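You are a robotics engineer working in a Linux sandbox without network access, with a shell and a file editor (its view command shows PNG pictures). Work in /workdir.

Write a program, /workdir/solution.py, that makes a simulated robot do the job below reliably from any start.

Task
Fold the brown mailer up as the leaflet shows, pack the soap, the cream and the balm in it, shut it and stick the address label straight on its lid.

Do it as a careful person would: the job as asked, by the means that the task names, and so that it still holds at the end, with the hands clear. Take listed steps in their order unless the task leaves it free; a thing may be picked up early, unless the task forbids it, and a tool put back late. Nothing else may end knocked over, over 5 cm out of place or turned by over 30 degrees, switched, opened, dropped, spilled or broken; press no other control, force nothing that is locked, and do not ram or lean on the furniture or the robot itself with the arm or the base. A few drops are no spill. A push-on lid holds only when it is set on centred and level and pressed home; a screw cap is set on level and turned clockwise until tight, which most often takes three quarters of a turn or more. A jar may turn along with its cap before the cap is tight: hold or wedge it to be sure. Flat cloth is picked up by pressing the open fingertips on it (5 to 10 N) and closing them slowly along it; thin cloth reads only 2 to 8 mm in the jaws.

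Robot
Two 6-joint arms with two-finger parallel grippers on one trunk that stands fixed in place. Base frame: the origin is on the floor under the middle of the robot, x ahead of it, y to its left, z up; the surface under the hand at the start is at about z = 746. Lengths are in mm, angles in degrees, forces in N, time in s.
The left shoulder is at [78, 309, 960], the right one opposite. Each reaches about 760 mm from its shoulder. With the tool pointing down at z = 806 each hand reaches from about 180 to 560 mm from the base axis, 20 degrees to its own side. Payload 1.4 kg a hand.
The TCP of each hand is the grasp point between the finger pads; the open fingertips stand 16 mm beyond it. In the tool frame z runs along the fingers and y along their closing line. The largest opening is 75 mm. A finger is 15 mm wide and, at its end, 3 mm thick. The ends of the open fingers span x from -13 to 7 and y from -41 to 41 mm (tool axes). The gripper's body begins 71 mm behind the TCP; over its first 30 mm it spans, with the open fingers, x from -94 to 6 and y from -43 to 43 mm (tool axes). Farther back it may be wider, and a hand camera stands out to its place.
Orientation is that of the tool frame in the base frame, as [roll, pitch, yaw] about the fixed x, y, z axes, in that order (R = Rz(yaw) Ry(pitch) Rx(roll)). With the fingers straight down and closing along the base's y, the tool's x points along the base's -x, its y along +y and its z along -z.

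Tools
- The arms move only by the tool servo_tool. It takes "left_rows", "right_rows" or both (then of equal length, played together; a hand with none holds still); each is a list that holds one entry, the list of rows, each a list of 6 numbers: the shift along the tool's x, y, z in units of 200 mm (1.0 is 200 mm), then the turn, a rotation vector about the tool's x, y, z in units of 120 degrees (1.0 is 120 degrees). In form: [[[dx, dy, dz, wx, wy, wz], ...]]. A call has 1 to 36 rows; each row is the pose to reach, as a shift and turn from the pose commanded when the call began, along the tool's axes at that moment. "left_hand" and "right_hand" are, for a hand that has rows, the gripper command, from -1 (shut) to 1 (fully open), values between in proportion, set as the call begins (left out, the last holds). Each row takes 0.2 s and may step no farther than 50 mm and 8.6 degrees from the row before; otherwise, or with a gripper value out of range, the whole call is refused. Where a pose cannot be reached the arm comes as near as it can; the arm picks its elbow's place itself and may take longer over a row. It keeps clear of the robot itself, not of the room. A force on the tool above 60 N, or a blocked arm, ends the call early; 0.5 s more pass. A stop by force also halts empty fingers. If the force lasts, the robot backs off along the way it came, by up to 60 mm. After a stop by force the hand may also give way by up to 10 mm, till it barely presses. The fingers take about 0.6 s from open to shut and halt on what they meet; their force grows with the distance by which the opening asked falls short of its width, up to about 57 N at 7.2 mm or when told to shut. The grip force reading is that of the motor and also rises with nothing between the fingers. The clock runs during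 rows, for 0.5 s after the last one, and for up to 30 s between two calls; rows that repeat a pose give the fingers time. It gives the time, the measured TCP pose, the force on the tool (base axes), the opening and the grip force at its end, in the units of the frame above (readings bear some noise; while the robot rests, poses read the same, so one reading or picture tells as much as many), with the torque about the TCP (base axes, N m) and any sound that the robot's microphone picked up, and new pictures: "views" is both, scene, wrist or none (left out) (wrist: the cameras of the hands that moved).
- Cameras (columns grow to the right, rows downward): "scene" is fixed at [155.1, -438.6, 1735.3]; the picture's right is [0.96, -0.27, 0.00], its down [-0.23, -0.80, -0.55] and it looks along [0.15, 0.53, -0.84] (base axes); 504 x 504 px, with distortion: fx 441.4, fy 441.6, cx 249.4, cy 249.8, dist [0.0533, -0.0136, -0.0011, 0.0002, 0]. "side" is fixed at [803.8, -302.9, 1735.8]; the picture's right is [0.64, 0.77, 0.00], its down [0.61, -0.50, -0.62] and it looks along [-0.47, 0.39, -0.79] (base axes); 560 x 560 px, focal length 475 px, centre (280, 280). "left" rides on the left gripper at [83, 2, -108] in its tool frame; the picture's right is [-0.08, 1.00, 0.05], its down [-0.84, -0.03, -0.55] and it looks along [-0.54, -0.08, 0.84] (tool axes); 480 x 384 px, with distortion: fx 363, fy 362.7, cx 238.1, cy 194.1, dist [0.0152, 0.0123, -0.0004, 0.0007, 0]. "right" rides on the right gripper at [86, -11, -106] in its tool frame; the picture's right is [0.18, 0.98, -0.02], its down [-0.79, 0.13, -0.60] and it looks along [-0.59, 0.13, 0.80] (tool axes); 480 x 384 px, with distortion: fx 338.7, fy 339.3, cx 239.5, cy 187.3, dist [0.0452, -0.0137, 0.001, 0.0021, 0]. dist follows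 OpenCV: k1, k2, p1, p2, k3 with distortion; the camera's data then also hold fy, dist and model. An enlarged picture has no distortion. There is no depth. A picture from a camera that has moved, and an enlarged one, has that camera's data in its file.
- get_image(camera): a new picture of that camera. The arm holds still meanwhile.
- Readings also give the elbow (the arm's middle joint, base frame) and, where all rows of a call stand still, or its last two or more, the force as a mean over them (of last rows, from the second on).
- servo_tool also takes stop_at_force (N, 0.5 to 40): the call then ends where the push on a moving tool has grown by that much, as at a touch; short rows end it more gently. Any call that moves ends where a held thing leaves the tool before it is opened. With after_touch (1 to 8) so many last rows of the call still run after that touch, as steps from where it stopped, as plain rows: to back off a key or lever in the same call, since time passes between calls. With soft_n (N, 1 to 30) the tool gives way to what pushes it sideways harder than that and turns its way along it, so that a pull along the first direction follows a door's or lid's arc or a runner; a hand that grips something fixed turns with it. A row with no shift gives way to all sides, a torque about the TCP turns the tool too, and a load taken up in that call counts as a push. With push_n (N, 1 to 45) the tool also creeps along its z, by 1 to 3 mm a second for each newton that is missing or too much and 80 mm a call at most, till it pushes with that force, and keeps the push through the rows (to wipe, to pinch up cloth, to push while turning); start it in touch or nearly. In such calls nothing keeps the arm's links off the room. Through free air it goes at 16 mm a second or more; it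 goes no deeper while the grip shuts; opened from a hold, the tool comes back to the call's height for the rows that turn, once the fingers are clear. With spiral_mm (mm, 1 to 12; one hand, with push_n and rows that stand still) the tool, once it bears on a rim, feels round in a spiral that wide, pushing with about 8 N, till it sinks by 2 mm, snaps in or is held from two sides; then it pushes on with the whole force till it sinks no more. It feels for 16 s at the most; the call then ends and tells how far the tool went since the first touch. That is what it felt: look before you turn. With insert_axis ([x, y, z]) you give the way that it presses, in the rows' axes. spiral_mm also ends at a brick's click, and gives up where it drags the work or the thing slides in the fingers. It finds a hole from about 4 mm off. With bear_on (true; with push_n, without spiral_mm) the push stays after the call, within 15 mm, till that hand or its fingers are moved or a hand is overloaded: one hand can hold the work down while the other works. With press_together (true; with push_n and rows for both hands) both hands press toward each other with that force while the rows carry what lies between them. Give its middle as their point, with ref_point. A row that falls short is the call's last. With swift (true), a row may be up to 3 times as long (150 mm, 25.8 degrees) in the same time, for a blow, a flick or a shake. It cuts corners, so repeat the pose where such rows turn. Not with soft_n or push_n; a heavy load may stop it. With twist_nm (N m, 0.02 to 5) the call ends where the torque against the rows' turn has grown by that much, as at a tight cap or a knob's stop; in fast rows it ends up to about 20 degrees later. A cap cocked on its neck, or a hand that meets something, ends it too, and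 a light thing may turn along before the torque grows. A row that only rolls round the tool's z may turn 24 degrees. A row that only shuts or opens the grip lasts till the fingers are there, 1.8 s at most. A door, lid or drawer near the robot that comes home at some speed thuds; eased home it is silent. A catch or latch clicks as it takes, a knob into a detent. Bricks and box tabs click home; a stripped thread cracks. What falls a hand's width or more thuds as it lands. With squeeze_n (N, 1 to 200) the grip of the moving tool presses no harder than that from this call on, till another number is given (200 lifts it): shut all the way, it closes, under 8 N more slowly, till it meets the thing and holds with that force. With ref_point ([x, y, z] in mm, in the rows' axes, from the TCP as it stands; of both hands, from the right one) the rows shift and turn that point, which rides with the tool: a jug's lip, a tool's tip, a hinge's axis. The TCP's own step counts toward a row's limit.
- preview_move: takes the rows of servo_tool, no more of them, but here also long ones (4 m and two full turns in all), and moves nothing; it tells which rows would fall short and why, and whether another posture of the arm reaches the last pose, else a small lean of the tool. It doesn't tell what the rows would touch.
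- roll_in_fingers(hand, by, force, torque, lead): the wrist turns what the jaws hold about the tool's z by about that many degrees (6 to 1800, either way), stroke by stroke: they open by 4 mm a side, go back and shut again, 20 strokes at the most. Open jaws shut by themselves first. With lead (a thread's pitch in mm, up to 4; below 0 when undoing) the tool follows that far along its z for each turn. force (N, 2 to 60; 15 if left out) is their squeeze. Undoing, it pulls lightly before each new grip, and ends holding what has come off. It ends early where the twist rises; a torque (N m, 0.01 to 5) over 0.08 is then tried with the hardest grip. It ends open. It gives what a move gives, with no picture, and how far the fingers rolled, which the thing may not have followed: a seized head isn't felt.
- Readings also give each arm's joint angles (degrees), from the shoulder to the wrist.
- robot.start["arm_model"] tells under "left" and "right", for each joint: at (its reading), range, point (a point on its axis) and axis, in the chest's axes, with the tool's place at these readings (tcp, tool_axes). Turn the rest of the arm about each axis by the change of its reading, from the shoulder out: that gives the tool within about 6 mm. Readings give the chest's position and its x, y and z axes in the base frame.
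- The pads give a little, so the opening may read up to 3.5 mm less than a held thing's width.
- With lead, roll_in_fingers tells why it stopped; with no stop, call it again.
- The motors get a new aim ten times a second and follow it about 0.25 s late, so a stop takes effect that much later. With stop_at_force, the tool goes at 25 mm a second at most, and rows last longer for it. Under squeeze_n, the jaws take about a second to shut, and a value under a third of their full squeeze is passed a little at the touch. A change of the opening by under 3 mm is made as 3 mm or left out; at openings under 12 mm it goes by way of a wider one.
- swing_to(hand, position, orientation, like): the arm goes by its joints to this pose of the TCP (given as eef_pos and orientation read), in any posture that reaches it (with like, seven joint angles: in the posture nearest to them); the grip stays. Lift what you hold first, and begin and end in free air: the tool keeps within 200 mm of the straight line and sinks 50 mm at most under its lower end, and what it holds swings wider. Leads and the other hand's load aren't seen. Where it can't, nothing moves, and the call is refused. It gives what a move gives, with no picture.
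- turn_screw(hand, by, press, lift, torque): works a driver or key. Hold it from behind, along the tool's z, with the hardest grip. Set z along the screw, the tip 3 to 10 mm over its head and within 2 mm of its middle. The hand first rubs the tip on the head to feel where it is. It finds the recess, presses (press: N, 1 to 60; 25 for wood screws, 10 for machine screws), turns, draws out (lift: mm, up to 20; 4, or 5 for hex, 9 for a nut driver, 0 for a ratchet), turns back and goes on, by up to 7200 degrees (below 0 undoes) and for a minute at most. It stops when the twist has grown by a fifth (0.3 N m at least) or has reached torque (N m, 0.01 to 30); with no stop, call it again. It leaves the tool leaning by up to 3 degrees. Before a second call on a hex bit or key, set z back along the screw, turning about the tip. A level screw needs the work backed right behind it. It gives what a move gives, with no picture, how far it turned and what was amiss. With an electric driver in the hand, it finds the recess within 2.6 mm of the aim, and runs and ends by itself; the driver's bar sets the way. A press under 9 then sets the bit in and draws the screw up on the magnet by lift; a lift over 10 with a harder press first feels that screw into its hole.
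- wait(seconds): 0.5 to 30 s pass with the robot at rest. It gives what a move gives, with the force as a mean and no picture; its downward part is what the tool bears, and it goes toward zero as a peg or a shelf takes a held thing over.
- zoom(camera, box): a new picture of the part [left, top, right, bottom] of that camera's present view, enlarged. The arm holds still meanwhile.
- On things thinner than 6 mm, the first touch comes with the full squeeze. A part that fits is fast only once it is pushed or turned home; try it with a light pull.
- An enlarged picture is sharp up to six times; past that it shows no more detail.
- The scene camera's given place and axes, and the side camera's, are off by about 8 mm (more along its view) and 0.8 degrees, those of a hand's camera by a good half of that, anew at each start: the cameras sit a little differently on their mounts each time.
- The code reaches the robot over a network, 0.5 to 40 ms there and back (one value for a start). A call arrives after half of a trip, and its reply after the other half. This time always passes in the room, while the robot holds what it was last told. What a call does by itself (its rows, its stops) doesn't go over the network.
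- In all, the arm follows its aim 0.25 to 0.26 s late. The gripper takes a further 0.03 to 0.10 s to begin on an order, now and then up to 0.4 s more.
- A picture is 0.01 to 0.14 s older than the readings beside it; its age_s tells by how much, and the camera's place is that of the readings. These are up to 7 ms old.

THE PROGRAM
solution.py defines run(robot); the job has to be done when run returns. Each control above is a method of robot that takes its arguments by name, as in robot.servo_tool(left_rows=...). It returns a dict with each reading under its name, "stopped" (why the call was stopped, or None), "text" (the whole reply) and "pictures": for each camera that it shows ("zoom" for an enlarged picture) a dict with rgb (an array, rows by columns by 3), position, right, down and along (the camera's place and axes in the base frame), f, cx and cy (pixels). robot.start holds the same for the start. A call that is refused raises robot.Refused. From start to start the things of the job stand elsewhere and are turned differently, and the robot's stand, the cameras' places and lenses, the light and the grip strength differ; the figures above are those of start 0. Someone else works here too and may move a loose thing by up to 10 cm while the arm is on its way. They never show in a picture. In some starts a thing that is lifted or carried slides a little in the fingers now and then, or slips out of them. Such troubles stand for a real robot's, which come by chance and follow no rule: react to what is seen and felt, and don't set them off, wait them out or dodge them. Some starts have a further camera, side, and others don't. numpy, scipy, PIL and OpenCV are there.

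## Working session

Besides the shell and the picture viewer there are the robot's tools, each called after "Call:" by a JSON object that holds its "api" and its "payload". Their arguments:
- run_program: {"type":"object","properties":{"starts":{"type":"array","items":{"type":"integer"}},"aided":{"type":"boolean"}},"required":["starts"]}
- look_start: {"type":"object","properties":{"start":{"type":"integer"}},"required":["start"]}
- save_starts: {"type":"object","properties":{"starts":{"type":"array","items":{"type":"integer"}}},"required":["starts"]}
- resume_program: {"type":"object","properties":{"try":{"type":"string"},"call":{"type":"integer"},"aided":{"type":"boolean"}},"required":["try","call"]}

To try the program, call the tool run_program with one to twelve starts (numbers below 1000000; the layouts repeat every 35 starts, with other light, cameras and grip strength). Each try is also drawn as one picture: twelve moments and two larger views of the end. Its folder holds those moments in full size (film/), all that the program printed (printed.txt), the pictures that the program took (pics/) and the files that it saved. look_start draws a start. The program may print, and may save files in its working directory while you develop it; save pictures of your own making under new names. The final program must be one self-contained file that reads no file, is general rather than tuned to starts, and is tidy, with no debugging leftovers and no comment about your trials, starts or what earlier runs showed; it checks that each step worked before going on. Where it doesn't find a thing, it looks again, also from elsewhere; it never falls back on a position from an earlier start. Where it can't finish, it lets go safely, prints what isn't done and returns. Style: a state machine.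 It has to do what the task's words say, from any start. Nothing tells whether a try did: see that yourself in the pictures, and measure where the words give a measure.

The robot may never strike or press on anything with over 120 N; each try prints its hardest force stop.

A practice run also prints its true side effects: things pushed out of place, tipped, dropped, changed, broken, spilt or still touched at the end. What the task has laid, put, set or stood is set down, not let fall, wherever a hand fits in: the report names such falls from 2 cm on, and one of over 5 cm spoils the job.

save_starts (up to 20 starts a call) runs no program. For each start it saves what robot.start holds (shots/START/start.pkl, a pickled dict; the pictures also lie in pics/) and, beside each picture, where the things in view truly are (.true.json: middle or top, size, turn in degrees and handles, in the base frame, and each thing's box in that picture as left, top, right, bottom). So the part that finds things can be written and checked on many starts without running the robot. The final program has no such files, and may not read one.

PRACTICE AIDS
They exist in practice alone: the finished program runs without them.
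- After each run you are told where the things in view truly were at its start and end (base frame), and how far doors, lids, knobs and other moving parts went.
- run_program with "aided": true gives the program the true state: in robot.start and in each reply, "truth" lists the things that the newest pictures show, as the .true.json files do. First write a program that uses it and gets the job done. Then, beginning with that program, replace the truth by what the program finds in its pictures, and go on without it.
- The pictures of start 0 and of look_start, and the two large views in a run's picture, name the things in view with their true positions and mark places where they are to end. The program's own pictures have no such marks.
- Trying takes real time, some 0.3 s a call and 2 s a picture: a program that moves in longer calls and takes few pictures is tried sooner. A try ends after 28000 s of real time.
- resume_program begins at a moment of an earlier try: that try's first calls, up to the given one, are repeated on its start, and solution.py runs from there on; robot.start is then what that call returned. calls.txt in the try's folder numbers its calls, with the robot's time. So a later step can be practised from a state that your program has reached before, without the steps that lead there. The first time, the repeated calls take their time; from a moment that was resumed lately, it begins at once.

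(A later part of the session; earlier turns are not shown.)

```bash
cd /workdir && wc -l src/*.py && ls tools exp
```

```text
   164 src/a_kin.py
   313 src/b_card.py
   265 src/b_fit.py
   357 src/c_rig.py
   144 src/d_plan.py
   193 src/e_survey.py
   240 src/f_moves.py
   320 src/g_sight.py
   206 src/h_walls.py
   181 src/i_sides.py
    87 src/j_pack.py
   237 src/k_lid.py
   139 src/m_label.py
   340 src/n_job.py
   156 src/z_dev.py
  3342 total
exp:
a.py
calib.py
e1.py
e10.py
e11.py
e12.py
e13.py
e14.py
e15.py
e16.py
e17.py
e18.py
e19.py
e2.py
e20.py
e21.py
e3.py
e3b.py
e4.py
e5.py
e5b.py
e6.py
e7.py
e8.py
e9.py
job.py
k_lid_pinch_tuck.txt
p.py
part.py
re.py
s.py
squeeze.py
squeeze2.py

tools:
bm
build.py
cal.py
calls.py
ctx.py
data.py
dev.py
ed.py
film.py
lab.py
last
layouts.py
lid.py
logs.py
looks.py
map.py
mk.py
mm
mock.py
n
nn
nr
one.py
q.py
rect0.py
roll.py
scan.py
ser.py
sheet.py
show.py
sm
t1.py
t10.py
t11.py
t12.py
t13.py
t14.py
t15.py
t2.py
t3.py
t4.py
t5.py
t6.py
t7.py
t8.py
t9.py
vis.py
vis2.py
```

```bash
cd /workdir && cat src/f_moves.py src/h_walls.py
```

```text
from e_survey import *  # DEV


# ---------------------------------------------------------------- planned moves

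class Stop:
    """A place for the fingertips, on a face with this normal, while the mailer has these angles."""

    def __init__(self, point, normal, angles, skip=(), lean=180):
        self.point, self.normal, self.angles, self.skip, self.lean = point, normal, angles, skip, lean

    def poses(self, turns, spot=TIP):
        reach = np.abs(self.normal @ turns) @ vec(6.1, 1.9, 0)
        return poses_at(self.point + reach[:, None] * self.normal, turns, spot)


def fork(rim, way, opening, tilt, lean=0.0, out=0.0, up=0.0, depth=0.0):
    """Tool pose astride an edge, which lies so deep on the outer finger's pad. At tilt 90 the fingers
    run along the panel; way tells on which side the camera is."""
    r = rot(EX, -tilt) @ rot(EY, lean) @ leaning(0, 0, 180 if way > 0 else 0)
    return rim @ frame(r, vec(0, out, up) - r @ vec(0, way * opening / 2, TIP[2] - depth))


class Mover(Bench):
    """Moves whose hand orientation is chosen by the room there is."""

    def strain(self, hand, poses, angles, opening=0.0, skip=(), mate=True, push=np.zeros(3)):
        """Per pose: 0 with ample room, 1 where the arm just touches something or a joint is at its end."""
        arm, poses = self.arms[hand], np.asarray(poses)
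        q = arm.posture(poses)[0]
        cost = np.maximum((18 - arm.chain.margin(q)) / 14, (34 - q[:, 2]) / 22)
        cost = np.maximum(cost, (16 - plate_gap(arm, q, opening, push)) / 13)
        near = np.flatnonzero(cost < 1)
        cost[cost >= 1] += 3
        if not len(near):
            return cost
        centres, radii, _ = body_spheres(arm, poses[near], opening)
        want = np.full(len(radii), 20.0)
        spheres = hand_spheres(opening)
        want[:len(spheres)] = np.clip(0.2 * np.hypot(spheres[:, 0], spheres[:, 2] - TIP[2]), 0, 20)
        free = centres[..., 2].copy()
        low = free - radii < 250
        lying = [n for n, t in folded(angles).items() if t[2, 2] > 0.999 and t[2, 3] < 1]
        free[low] = np.minimum(free[low], card_distance(centres[low], self.place, angles, lying + list(skip)))
        for place, half in self.boxes():
            free = np.minimum(free, box_distance(centres, place, half) - 4)
        lack = ((want - free + radii) / (want + 2.5)).max(-1)
        if mate:
            theirs = self.arms[other(hand)]
            there, their_radii, _ = body_spheres(theirs, theirs.goal, theirs.opening)
            big, bigger = radii > 3, their_radii > 3
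            apart = sphere_gap(centres[:, big], radii[big], there[bigger], their_radii[bigger])
            lack = np.maximum(lack, (40 - apart) / 26)
        cost[near] = np.maximum(cost[near], lack)
        return np.maximum(cost, 0)

    def plan(self, hand, stops, liking=None, opening=0.0, spot=TIP, turns=None, mate=True):
        """One tool pose per stop, with much room and little turning from one to the next."""
        turns = self.place[:3, :3] @ (LEANINGS if turns is None else turns)
        extra = np.zeros(len(turns)) if liking is None else liking(turns)
        trail, total = [], None
        for stop in stops:
            poses = stop.poses(turns, spot)
            strain = self.strain(hand, poses, stop.angles, opening, stop.skip, mate)
            good = np.flatnonzero((strain < 1.4) & (-turns[:, 2, 2] >= math.cos(math.radians(stop.lean))))
            if not len(good):
                note("no room at", len(trail), strain.min(), self.strain(hand, poses, stop.angles, opening, stop.skip, False).min())  # TRACE
                raise Failure(f"the {hand} hand has no room for its move")
            q = self.arms[hand].posture(poses[good])[0]
            cost, before = 2 * strain[good] ** 2 / (1.5 - strain[good]) + extra[good], None
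            if trail:
                turn = turn_between(turns[good], trail[-1][0][:, :3, :3])
                step = turn / 150 + (turn / 50) ** 2 + 1e3 * (turn > 36)
                step += total + 1e3 * (np.abs(q[:, None, 5] - trail[-1][1][:, 5]) > 70)
                before = step.argmin(1)
                cost = cost + step.min(1)
            total = cost
            trail.append((poses[good], q, before, strain[good]))
        if total.min() > 1e3:
            raise Failure(f"the {hand} hand has no room for its move")
        i, path, worst = total.argmin(), [], []
        for poses, _, before, strain in trail[::-1]:
            path.append(poses[i])
            worst.append(strain[i])  # TRACE
            i = None if before is None else before[i]
        note("plan", hand, [lean_of(inv(self.place) @ p) for p in path[::-1]], np.array(worst[::-1]))  # TRACE
        return path[::-1]

    def choose(self, hand, options, stages, mate=True, skip=()):
        """The option whose poses have most room. Each stage is (pose of an option, angles, opening)."""
        strains = np.array([self.strain(hand, [pose(*o) for _, o in options], angles, opening, skip, mate)
                            for pose, angles, opening in stages])
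        worst = strains.max(0)
        best = np.argmin(worst ** 2 + 0.2 * strains.mean(0) + 5 * (worst >= 1) + [cost for cost, _ in options])
        note("choose", hand, options[best][1], strains[:, best])  # TRACE
        if worst[best] >= 0.8: k = stages[strains[:, best].argmax()]; "MOCK" in globals() and draw(self, {hand: k[0](*options[best][1])}, k[1], {hand: k[2]}); note(why(self, hand, k[0](*options[best][1]), k[1], k[2], skip))  # TRACE
        if worst[best] >= 1.3:
            raise Failure(f"the {hand} hand has no room for its move")
        return options[best][1]

    def lookout(self, hand, points, way, distance):
        """A pose from which the hand's camera sees the points clear of the fingers, from about this way and distance."""
        arm = self.arms[hand]
        eye = arm.eye()
        sight = eye[:3, :3] @ unit(vec(0, -0.2, 1))
        off = np.degrees(np.arccos(np.clip(-(LEANINGS @ sight) @ unit(way), -1, 1)))
        turns, off = LEANINGS[off < 50], off[off < 50]
        scales, middle = (1, 0.8, 1.3), (points.min(0) + points.max(0)) / 2
        poses = np.vstack([poses_at(middle, turns, eye[:3, 3] + k * distance * sight) for k in scales])
        q = arm.posture(poses)[0]
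        cost = np.concatenate([(off / 20) ** 2 + 3 * abs(k - 1) for k in scales])
        cost += np.linalg.norm((q - arm.q) * LEVER, axis=1) / 500 + 1e3 * ((arm.chain.margin(q) < 6) | (q[:, 2] < 20))
        eyes, tip = poses @ eye, apply(inv(eye), TIP)
        x, y, z = np.moveaxis((points - eyes[:, None, :3, 3]) @ eyes[:, :3, :3], -1, 0)
        behind_fingers = np.abs(x / z - tip[0] / tip[2]) < 0.05 + 0.75 * (y / z - tip[1] / tip[2])
        cost += 6 * ((np.abs(x) > 0.62 * z) | (np.abs(y) > 0.49 * z) | behind_fingers).mean(1)
        for part in np.array_split(np.argsort(cost)[:600], 10):
            good = part[(self.room(hand, poses[part], arm.opening).min(-1) > 25) & (cost[part] < 1e3)]
            if len(good):
                return poses[good[0]]
        raise Failure(f"the {hand} hand has no room to look")

    def panel(self, name, angles=None):
        return self.place @ folded(self.angles if angles is None else angles)[name]

    def face(self, panel, point, angles=None):
        """Where a point of a panel lies, and the normal of the panel's inner face."""
        t = self.panel(panel, angles)
        return apply(t, point), t[:3, 2]

    def rim(self, panel, point, heading, angles=None):
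        """A frame on a panel's edge: x along the edge, y outward, z off the inner face."""
        return self.panel(panel, angles) @ placed(*point, heading - 90)

    def shape(self, changes):
        return {**self.angles, **changes}

    def hold(self, hand, u, spots, force, shapes=(), opening=0.0, height=THICK):
        """Press the mailer on the table at one of these spots across it, clear of the shapes that it is to take.

        Open fingers keep it from turning.
        """
        outboard = abs(spots[0]) > WIDTH
        if outboard:
            self.angles.update({f"{hand} {part}": 0.0 for part in ("outer", "top", "inner")})
        turns = self.place[:3, :3] @ (STANCES if opening else LEANINGS[LEANINGS[:, 2, 2] < -0.7])
        poses = np.vstack([Stop(apply(self.place, (u, v, height)), EZ, self.angles).poses(turns) for v in spots])
        strain = np.max([self.strain(hand, poses, self.shape(a), opening, (), False, -force * EZ)
                         for a in shapes or [{}]], 0)
        centres, radii, _ = body_spheres(self.arms[hand], poses, opening)
        across = (radii - SIGN[hand] * apply(inv(self.place), centres)[..., 1]).max(1)
        cost = 3 * strain ** 2 + across / 60 + 2 * (1 + poses[:, 2, 2])
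        pose = poses[cost.argmin()]
        note("hold", hand, lean_of(inv(self.place) @ pose), strain[cost.argmin()])  # TRACE
        if strain[cost.argmin()] >= 0.9: note(why(self, hand, pose, self.shape((shapes or [{}])[-1]), opening)); "MOCK" in globals() and draw(self, {hand: pose}, self.shape((shapes or [{}])[-1]), {hand: opening})  # TRACE
        if strain[cost.argmin()] >= 1.3:
            raise Failure(f"the {hand} hand has no room to hold the mailer")
        raised = math.tan(math.radians(self.angles["bottom" if u > -DEPTH else "front"])) * abs(u + DEPTH)
        self.release(hand)
        self.go(hand, shifted(pose, (20 + raised) * EZ), opening, [shifted(pose, 0.7 * raised * EZ)], 40)
        self.holds[hand] = "flap" if outboard else "face"
        self.shove(hand, [pose], [-force / 2 * EZ], 20)
        self.rig.press(hand, -force * EZ, 6)

    def slide(self, nook, outward, places, opposite=(-1, -1, 1)):
        """Close two fingertips in on the mailer, at this point and its opposite, and slide it through these places."""
        stages = [self.place]
        for place in places:
            a, n = stages[-1], steps_between(stages[-1], place, 7, 2.0)
            stages += [blend(a, place, (i + 1) / n) for i in range(n)]
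        stages = [blend(*stages[:2], k) for k in (0, 0.15, 0.5)] + stages[1:] + stages[-1:] * 2
        paths, pushes, clear, down = {}, {}, {}, 1.7 * (nook[2] == 0)
        for hand, s in SIGN.items():
            turns = np.array([leaning(h, t, 180 - s * k) for t in (0, 8, 16, 24, 32)
                              for h in range(0, 360 if t else 1, 30) for k in (0, 30, 60, 90)])
            middle, flip = stages[len(stages) // 2][:3, :3], np.maximum(opposite, s)

            def at(place, out=0.0):
                point = apply(place, (nook + out * (outward + 30 * EZ)) * flip)
                return Stop(point, EZ, self.angles).poses(place[:3, :3] @ middle.T @ turns)

            checks = [at(p) for p in stages[::4]] + [at(stages[0], 1), at(stages[-1], 1)]
            strain = np.max([self.strain(hand, poses, self.angles, 0, PANELS if i else (), False)
                             for i, poses in enumerate(checks)], 0)
            best = np.argmin(3 * strain ** 2 + 8 * turns[:, 2, 2] + turns[:, 0, 0] / 2)
            note("slide", hand, lean_of(turns[best]), strain[best])  # TRACE
            if strain[best] >= 1.3:
                raise Failure(f"the {hand} hand has no room to slide the mailer")
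            path = paths[hand] = [at(p)[best] for p in stages]
            drags = [unit(b[:3, 3] - a[:3, 3] + 3 * EZ) * vec(1, 1, 0) for a, b in zip(path, path[1:])]
            pushes[hand] = np.array([down * (drag - EZ) - (0.5 if down else 2.5) * p[:3, :3] @ unit(flip * outward)
                                     for drag, p in zip(drags, stages)])
            clear[hand] = [shifted(path[i], stages[i][:3, :3] @ (flip * outward)) for i in (0, -1)]
            self.go(hand, shifted(clear[hand][0], 20 * EZ), 0, clear[hand][:1], 40)
        self.rig.play({h: clear[h][:1] + through(clear[h][0], paths[h][:1], 25) for h in HANDS}, None,
                      {h: np.linspace(-down * EZ, pushes[h][0] + down / 4 * EZ, 5) for h in HANDS})
        count, extra = len(stages) - 1, {hand: np.zeros(3) for hand in HANDS}
        for rows in np.array_split(np.arange(count - 1), math.ceil(count / 4)) + [[count - 1]]:
            self.rig.play({h: [paths[h][i + 1] for i in rows] for h in HANDS}, None, {h: pushes[h][rows] + extra[h] for h in HANDS})
            extra = {h: np.clip(extra[h] + 0.5 * self.arms[h].lag() * vec(1, 1, 0), -3, 3) for h in HANDS}
            for h in paths: st(self, "slide %s" % extra[h], h)  # TRACE
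        self.place = stages[-1]
        self.rig.play({h: [shifted(blend(paths[h][-1], clear[h][1], k), 30 * k * k * EZ) for k in (0, 0.3, 0.6, 1)] for h in HANDS})

    def lift_off(self, hand, height=25):
        self.rig.press(hand, np.zeros(3), 2)
        self.rig.line(hand, [shifted(self.arms[hand].goal, height * EZ)], 60)

    def release(self, hand):
        """End this hand's hold on the mailer, if it has one."""
        hold = self.holds.pop(hand, None)
        if hold in ("face", "flap"):
            self.lift_off(hand, 14)
        elif hold == "corner":
            self.rig.press(hand, np.zeros(3), 2)
            self.rig.grip(hand, 75)
            self.rig.line(hand, [backed(self.arms[hand].goal, 65)], 60)
        elif hold:
            self.rig.press(hand, np.zeros(3), 1)
            self.rig.grip(hand, 30, 2)
            self.rig.line(hand, [shifted(self.arms[hand].goal, (HEIGHT + 16 - self.arms[hand].tip[2]) * EZ)])

    def shove(self, hand, poses, pushes, speed=60, grip=None):
        """Go through the poses while the fingertips exert the push that belongs to each."""
        arm = self.arms[hand]
        if DEV.get("step") and len(poses) > 2: return [(self.shove(hand, [p], [f], speed, grip), st(self, "step", hand, DEV["step"](arm))) for p, f in zip(poses, pushes)]  # TRACE
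        path, forces = [arm.goal], [arm.push]
        for pose, push in zip(poses, pushes):
            leg = through(path[-1], [pose], speed)
            path += leg
            forces += list(np.linspace(forces[-1], push, len(leg) + 1)[1:])
        self.rig.play({hand: path[1:]}, None if grip is None else {hand: grip}, {hand: forces[1:]})

    def guide(self, hand, poses, pushes, speed=40, extra=np.zeros(3)):
        """Shove through the poses one by one, and add to the pushes what it takes to keep up."""
        for pose, push in zip(poses, pushes):
            self.shove(hand, [pose], [push + extra], speed)
            extra = np.clip(extra + 0.6 * self.arms[hand].lag(), -2.5, 2.5)
            st(self, "guide %s" % extra, hand)  # TRACE
        return extra
from g_sight import *  # DEV


# ---------------------------------------------------------------- front and back walls, ears

OVERBEND, SET_AT = 140.0, 150.0


def turned_for_folding(x, y):
    """The farther left the blank lies, the more it is turned and moved off for the left hand to get under its lid."""
    return placed(np.clip(392 + 0.33 * y, x, x + 40), y, np.clip(13 + 0.13 * y, 4, 24))


class WallFolder(Looker):
    """Card springs back by about two fifths, so each crease is held far beyond square until it sets."""

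    def flap_rim(self, side, u, outer=0.0, roll=0.0):
        angles = {side + " outer": outer, side + " top": roll / 2, side + " inner": roll / 2}
        return self.rim(side + " inner", (u, SIGN[side] * INNER_END), SIGN[side] * 90, angles)

    def pry(self, hand):
        """Get a fingertip under the side flap: bear on its edge and carry that up until the crease gives, then slide in."""
        arm, way, opening = self.arms[hand], SIGN[hand], 50
        rim, spot = self.flap_rim(hand, -2), vec(0, way * opening / 2, TIP[2])
        inward = -rim[:3, 1]

        def at(out, up, tilt):
            return fork(rim, way, opening, tilt, 0, out, up + 1.9 * math.sin(math.radians(tilt)))

        def astray():
            return apply(arm.pose, spot) - apply(arm.goal, spot)

        def table():
            self.rig.press(hand, -3 * EZ, 2)
            return astray()[2] + 0.3

        for _ in range(3 * (self.face(hand + " inner", (0, way * INNER_END, 0))[0][2] < 9)):
            self.go(hand, at(7, 22, 12), opening, [at(7, 0, 12)], 40)
            z = table()
            self.rig.play({hand: [at(out, z, 12) for out in (7, 5, 3, 1, -0.5, -0.5, -0.5)]}, None,
                          {hand: [push * inward - 1.5 * EZ for push in (0, 0.8, 1.5, 1.8, 2.7, 2.7, 3)]})
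            rolls = (0, 2, 5, 9, 14, 20, 27, 34, 41, 48, 52)
            arc = [self.flap_rim(hand, -2, min(roll / 2, 3), roll) for roll in rolls]
            self.rig.play({hand: [shifted(at(-0.5, z, 12), (r - rim)[:3, 3]) for r in arc]}, None,
                          {hand: [r[:3, :3] @ vec(0, -min(3.5 + a / 3, 7.5), min(0.3 + a / 16, 2)) for r, a in zip(arc, rolls)]})
            st(self, "rubbed", hand, spot)  # TRACE
            if astray() @ arc[-1][:3, 1] > -10:
                self.rig.call("wait", seconds=2)
                st(self, "rubbed", hand, spot)  # TRACE
                self.rig.line(hand, [at(12, 75, 20)])
                break
        self.go(hand, at(9, 25, 45), opening, [at(7, 0, 45)], 50)
        z = table()
        st(self, "set", hand, spot)  # TRACE
        self.rig.play({hand: [at(out, z, 45) for out in (7, 5, 2, -1, -4, -7)]}, None,
                      {hand: [0 * inward, inward, 2 * inward - 0.3 * EZ]})
        st(self, "wedged", hand, spot)  # TRACE

    def tip_up(self):
        """Take the left flap and swing the blank up round its front crease, so that the lid leaves the table."""
        hand, roll = "left", 40
        turned = turned_for_folding(*self.place[:2, 3])

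        def grasp(lean, angle=0.0, share=0.0, opening=THICK):
            tipping = blend(self.place, turned, share) @ folded({"bottom": angle})["bottom"] @ inv(self.place)
            return tipping @ fork(self.flap_rim(hand, 28, 0, roll), 1, opening, 90, lean, depth=24)

        lean, swing = self.choose(
            hand, [(abs(b - 20) / 100 - a / 15, (b, a)) for b in range(0, 46, 5) for a in (55, 60, 65)],
            [(lambda b, a, k=k: grasp(b, k * a), {}, THICK) for k in (0, 0.5, 1)]
            + [(lambda b, a: grasp(b, 22, 1), {}, THICK)], False, ["left inner"])
        self.hold("right", -2, [-45], 24)
        self.pry(hand)
        self.rig.line(hand, [fork(self.flap_rim(hand, -2), 1, 50, 48, 0, -18, 9),
                             shifted(grasp(lean, opening=50), -9 * EZ)], 40)
        st(self, "under", hand)  # TRACE
        self.rig.play({hand: [shifted(grasp(lean, opening=w), -k * EZ)
                              for w, k in ((34, 9), (18, 9), (3, 8), (3, 4), (3, 0))]}, {hand: 0})
        st(self, "gripped", hand)  # TRACE
        if self.arms[hand].opening < 1:
            raise Failure("the side flap did not come off the table")
        self.hold("right", -88, [-45], 18, [{}, {"bottom": swing}])
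        self.rig.line(hand, [grasp(lean, a) for a in np.arange(5, swing + 1, 5)], 60)
        st(self, "swung", hand)  # TRACE
        self.rig.call("wait", seconds=6)
        self.rig.line(hand, [grasp(lean, a) for a in np.arange(swing - 5, 24, -5)], 60)
        self.angles.update({"bottom": 22, "front": 0, "left top": 13})
        self.release("right")
        self.rig.line(hand, [grasp(lean, 22, k) for k in (0, 0.33, 0.67, 1)], 50)
        self.place = turned
        self.hold("right", -88, [-45], 14)
        self.rig.grip(hand, 30)
        self.rig.line(hand, [backed(self.arms[hand].goal, 65)])
        st(self, "released", hand)  # TRACE

    def behind(self, panel, point, changes, off=0.0):
        """A stop on the outer face of a panel, in the shape that the mailer has after these changes."""
        angles = self.shape(changes)
        place, normal = self.face(panel, (*point, -off), angles)
        return Stop(place, -normal, angles)

    def raise_back(self):
        """Prop the lid on the left fingers, press the bottom down and swing the back wall upright."""
        if "right" not in self.holds:
            self.hold("right", -88, [-45], 14, [{"bottom": 22, "front": 0}])
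            self.angles.update(bottom=min(self.angles["front"] - 5, 22), front=0)
            self.look("left", "lid", "left wing")
        stops = [self.behind("lid", (138, v), {"left wing": w}, off) for v, w, off in ((150, 0, 16), (114, 10, 16), (78, 40, 4))]
        stops += [self.behind("lid", (150, 78), {"bottom": 0, "back": a, "left wing": w})
                  for a, w in ((44, 40), (62, 20), (80, 0), (98, 0))]
        outside, under, *poses = self.plan("left", stops, mate=False)
        self.go("left", outside, 0, [under, shifted(poses[0], -6 * EZ), poses[0]])
        self.hold("right", 12, [25], 26, [{"bottom": 0, "front": 27, "back": a} for a in (90, 100)])
        self.angles.update(bottom=0, front=27, back=50)
        self.shove("left", poses[1:], [-2.5 * s.normal for s in stops[3:]], 35)
        st(self, "raised", "left")  # TRACE
        self.rig.call("wait", seconds=6)
        self.rig.line("left", poses[-2:0:-1], 80)
        self.release("right")
        st(self, "let go", "left")  # TRACE

    def crease(self, hand, panel, point, shapes, force, seconds, rest):
        """Push on a panel's outer face so that the mailer goes through these shapes, and ease back to one of them."""
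        stops = [self.behind(panel, point, a, 10 * (i == 0)) for i, a in enumerate(shapes)]
        poses = self.plan(hand, stops)
        self.go(hand, poses[0], 0)
        self.shove(hand, poses, [-force * s.normal * min(1, i / 3) for i, s in enumerate(stops)], 35)
        st(self, panel, hand)  # TRACE
        self.rig.call("wait", seconds=seconds)
        self.rig.line(hand, poses[rest:-1][::-1], 45)
        st(self, panel, hand)  # TRACE

    def square_back(self, hand):
        """Nearly upright, the back wall has its ear under the side flap's way and its lid behind it."""
        self.crease(hand, "lid", (175, SIGN[hand] * 70), [{"back": self.angles["back"]}, {"back": 87}], 2.5, 0.5, 0)
        self.angles["back"] = 85

    def bear_down(self, hand, wall, spot=TIP):
        """Press a wall on over while its ears give way, and keep it there until its crease has set."""
        arm, force = self.arms[hand], 10.0
        push = unit(self.panel(wall, {wall: OVERBEND})[:3, 2] - 2.2 * EZ)
        for _ in range(10):
            self.rig.press(hand, force * push, 4)
            u, _, z = apply(inv(self.place) @ arm.pose, spot)
            along = DEPTH + (u if wall == "front" else -u)
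            angle = 180 - math.degrees(math.atan2(z - 5, along))
            st(self, f"{wall} {force:.0f} N {angle:.0f}", hand)  # TRACE
            force = np.clip(force + np.clip(1.5 * (SET_AT - angle), -7, 5), 4, 30)
        self.rig.press(hand, 3 * push, 3)
        self.angles.update({wall: 88, f"left {wall} ear": -14, f"right {wall} ear": -14})

    def hold_flap(self):
        if self.holds.get("right") != "flap":
            self.hold("right", 0, [-188], 40, [{"back": a} for a in range(70, 145, 8)], 72)

    def set_back(self):
        now = self.angles["back"]
        steps = np.linspace(now, 118, 1 + math.ceil((118 - now) / 25))
        # A push high on the lid is light, and does not drag the blank round the hand that holds it.
        stops = [self.behind("lid", (np.interp(a, (85, 118), (190, 148)), 60), {"back": a}, 9 * (a == now)) for a in steps]
        stops += [self.behind("back", point, {"back": a}) for point, a in (((126, 55), 124), ((110, 38), 129), ((110, 38), OVERBEND))]
        stops[-1].lean = 15
        poses = self.plan("left", stops)
        pushes = [-s.normal * 4 * min(1, (s.angles["back"] - now) / 90) for s in stops]
        for i in (-3, -2):
            pushes[i] += 2 * unit(stops[-2].point - stops[-4].point)
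        self.go("left", poses[0], 0)
        self.shove("left", poses, pushes, 35)
        st(self, "back", "left")  # TRACE
        self.bear_down("left", "back")
        self.rig.line("left", poses[max(0, np.searchsorted(steps, 82) - 1):-1][::-1], 80)
        st(self, "back", "left")  # TRACE

    def set_front(self):
        """Carry the front wall's edge up on an open finger, then push it on over with the fingertip."""
        hand, opening = "left", 26
        steps = [self.angles["front"] - 8] + [a for a in range(40, 146, 15) if a > self.angles["front"] + 5]

        def at(way, tilt, lean, v, angle, out=0.0):
            tip = polar(62.6, angle) - polar(11, max(angle, 90 - tilt)) + MID
            return fork(self.rim("bottom", (-DEPTH, v), 180), way, opening, tilt, lean, tip[0] + out, max(tip[1], 5))

        # The nearer the push is to the hand that holds the blank, the less it turns it.
        options = [(abs(t - 20) / 40 + abs(b) / 100 + v / 130, (w, t, b, v))
                   for w in (1, -1) for t in (8, 14, 20) for b in (-20, 0, 20) for v in (22, -22, -36)]
        pick = self.choose(hand, options, [(lambda *o, a=a: at(*o, a, 6), self.shape({"front": 0}), opening)
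                                           for a in (steps[0], 90, 145)])
        first = at(*pick, steps[0], 6)
        self.go(hand, shifted(first, 40 * EZ), opening, [first])
        poses = [at(*pick, a) for a in steps]
        self.shove(hand, poses, [max(0, a - 25) / 24 * self.panel("front", {"front": a})[:3, 2] for a in steps], 11)
        st(self, "front", hand)  # TRACE
        self.bear_down(hand, "front", vec(0, pick[0] * opening / 2, TIP[2]))
        self.rig.line(hand, [at(*pick, a) for a in (130, 110, 90, 70)] + [shifted(at(*pick, 70), 30 * EZ)], 80)
        st(self, "front", hand)  # TRACE

    def fold_ear(self, side, wall):
        """The push is low on the ear, so that it hardly tips the wall that carries it."""
        ear, end = f"{side} {wall} ear", 157
        now, upright = self.angles[ear], self.angles[wall]
        steps = np.linspace(now, end, 1 + math.ceil((end - now) / 24))
        sunk = min(upright, 76) if ear == "left back ear" else upright
        shapes = [{ear: a, wall: np.interp(a, (90, end), (upright, sunk))} for a in steps]
        point = (70 if wall == "back" else -68, SIGN[side] * 139)
        self.crease(side, ear, point, shapes, 2.0, 8, max(0, np.searchsorted(steps, 86) - 1))
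        self.angles.update({ear: 93, wall: sunk})
```

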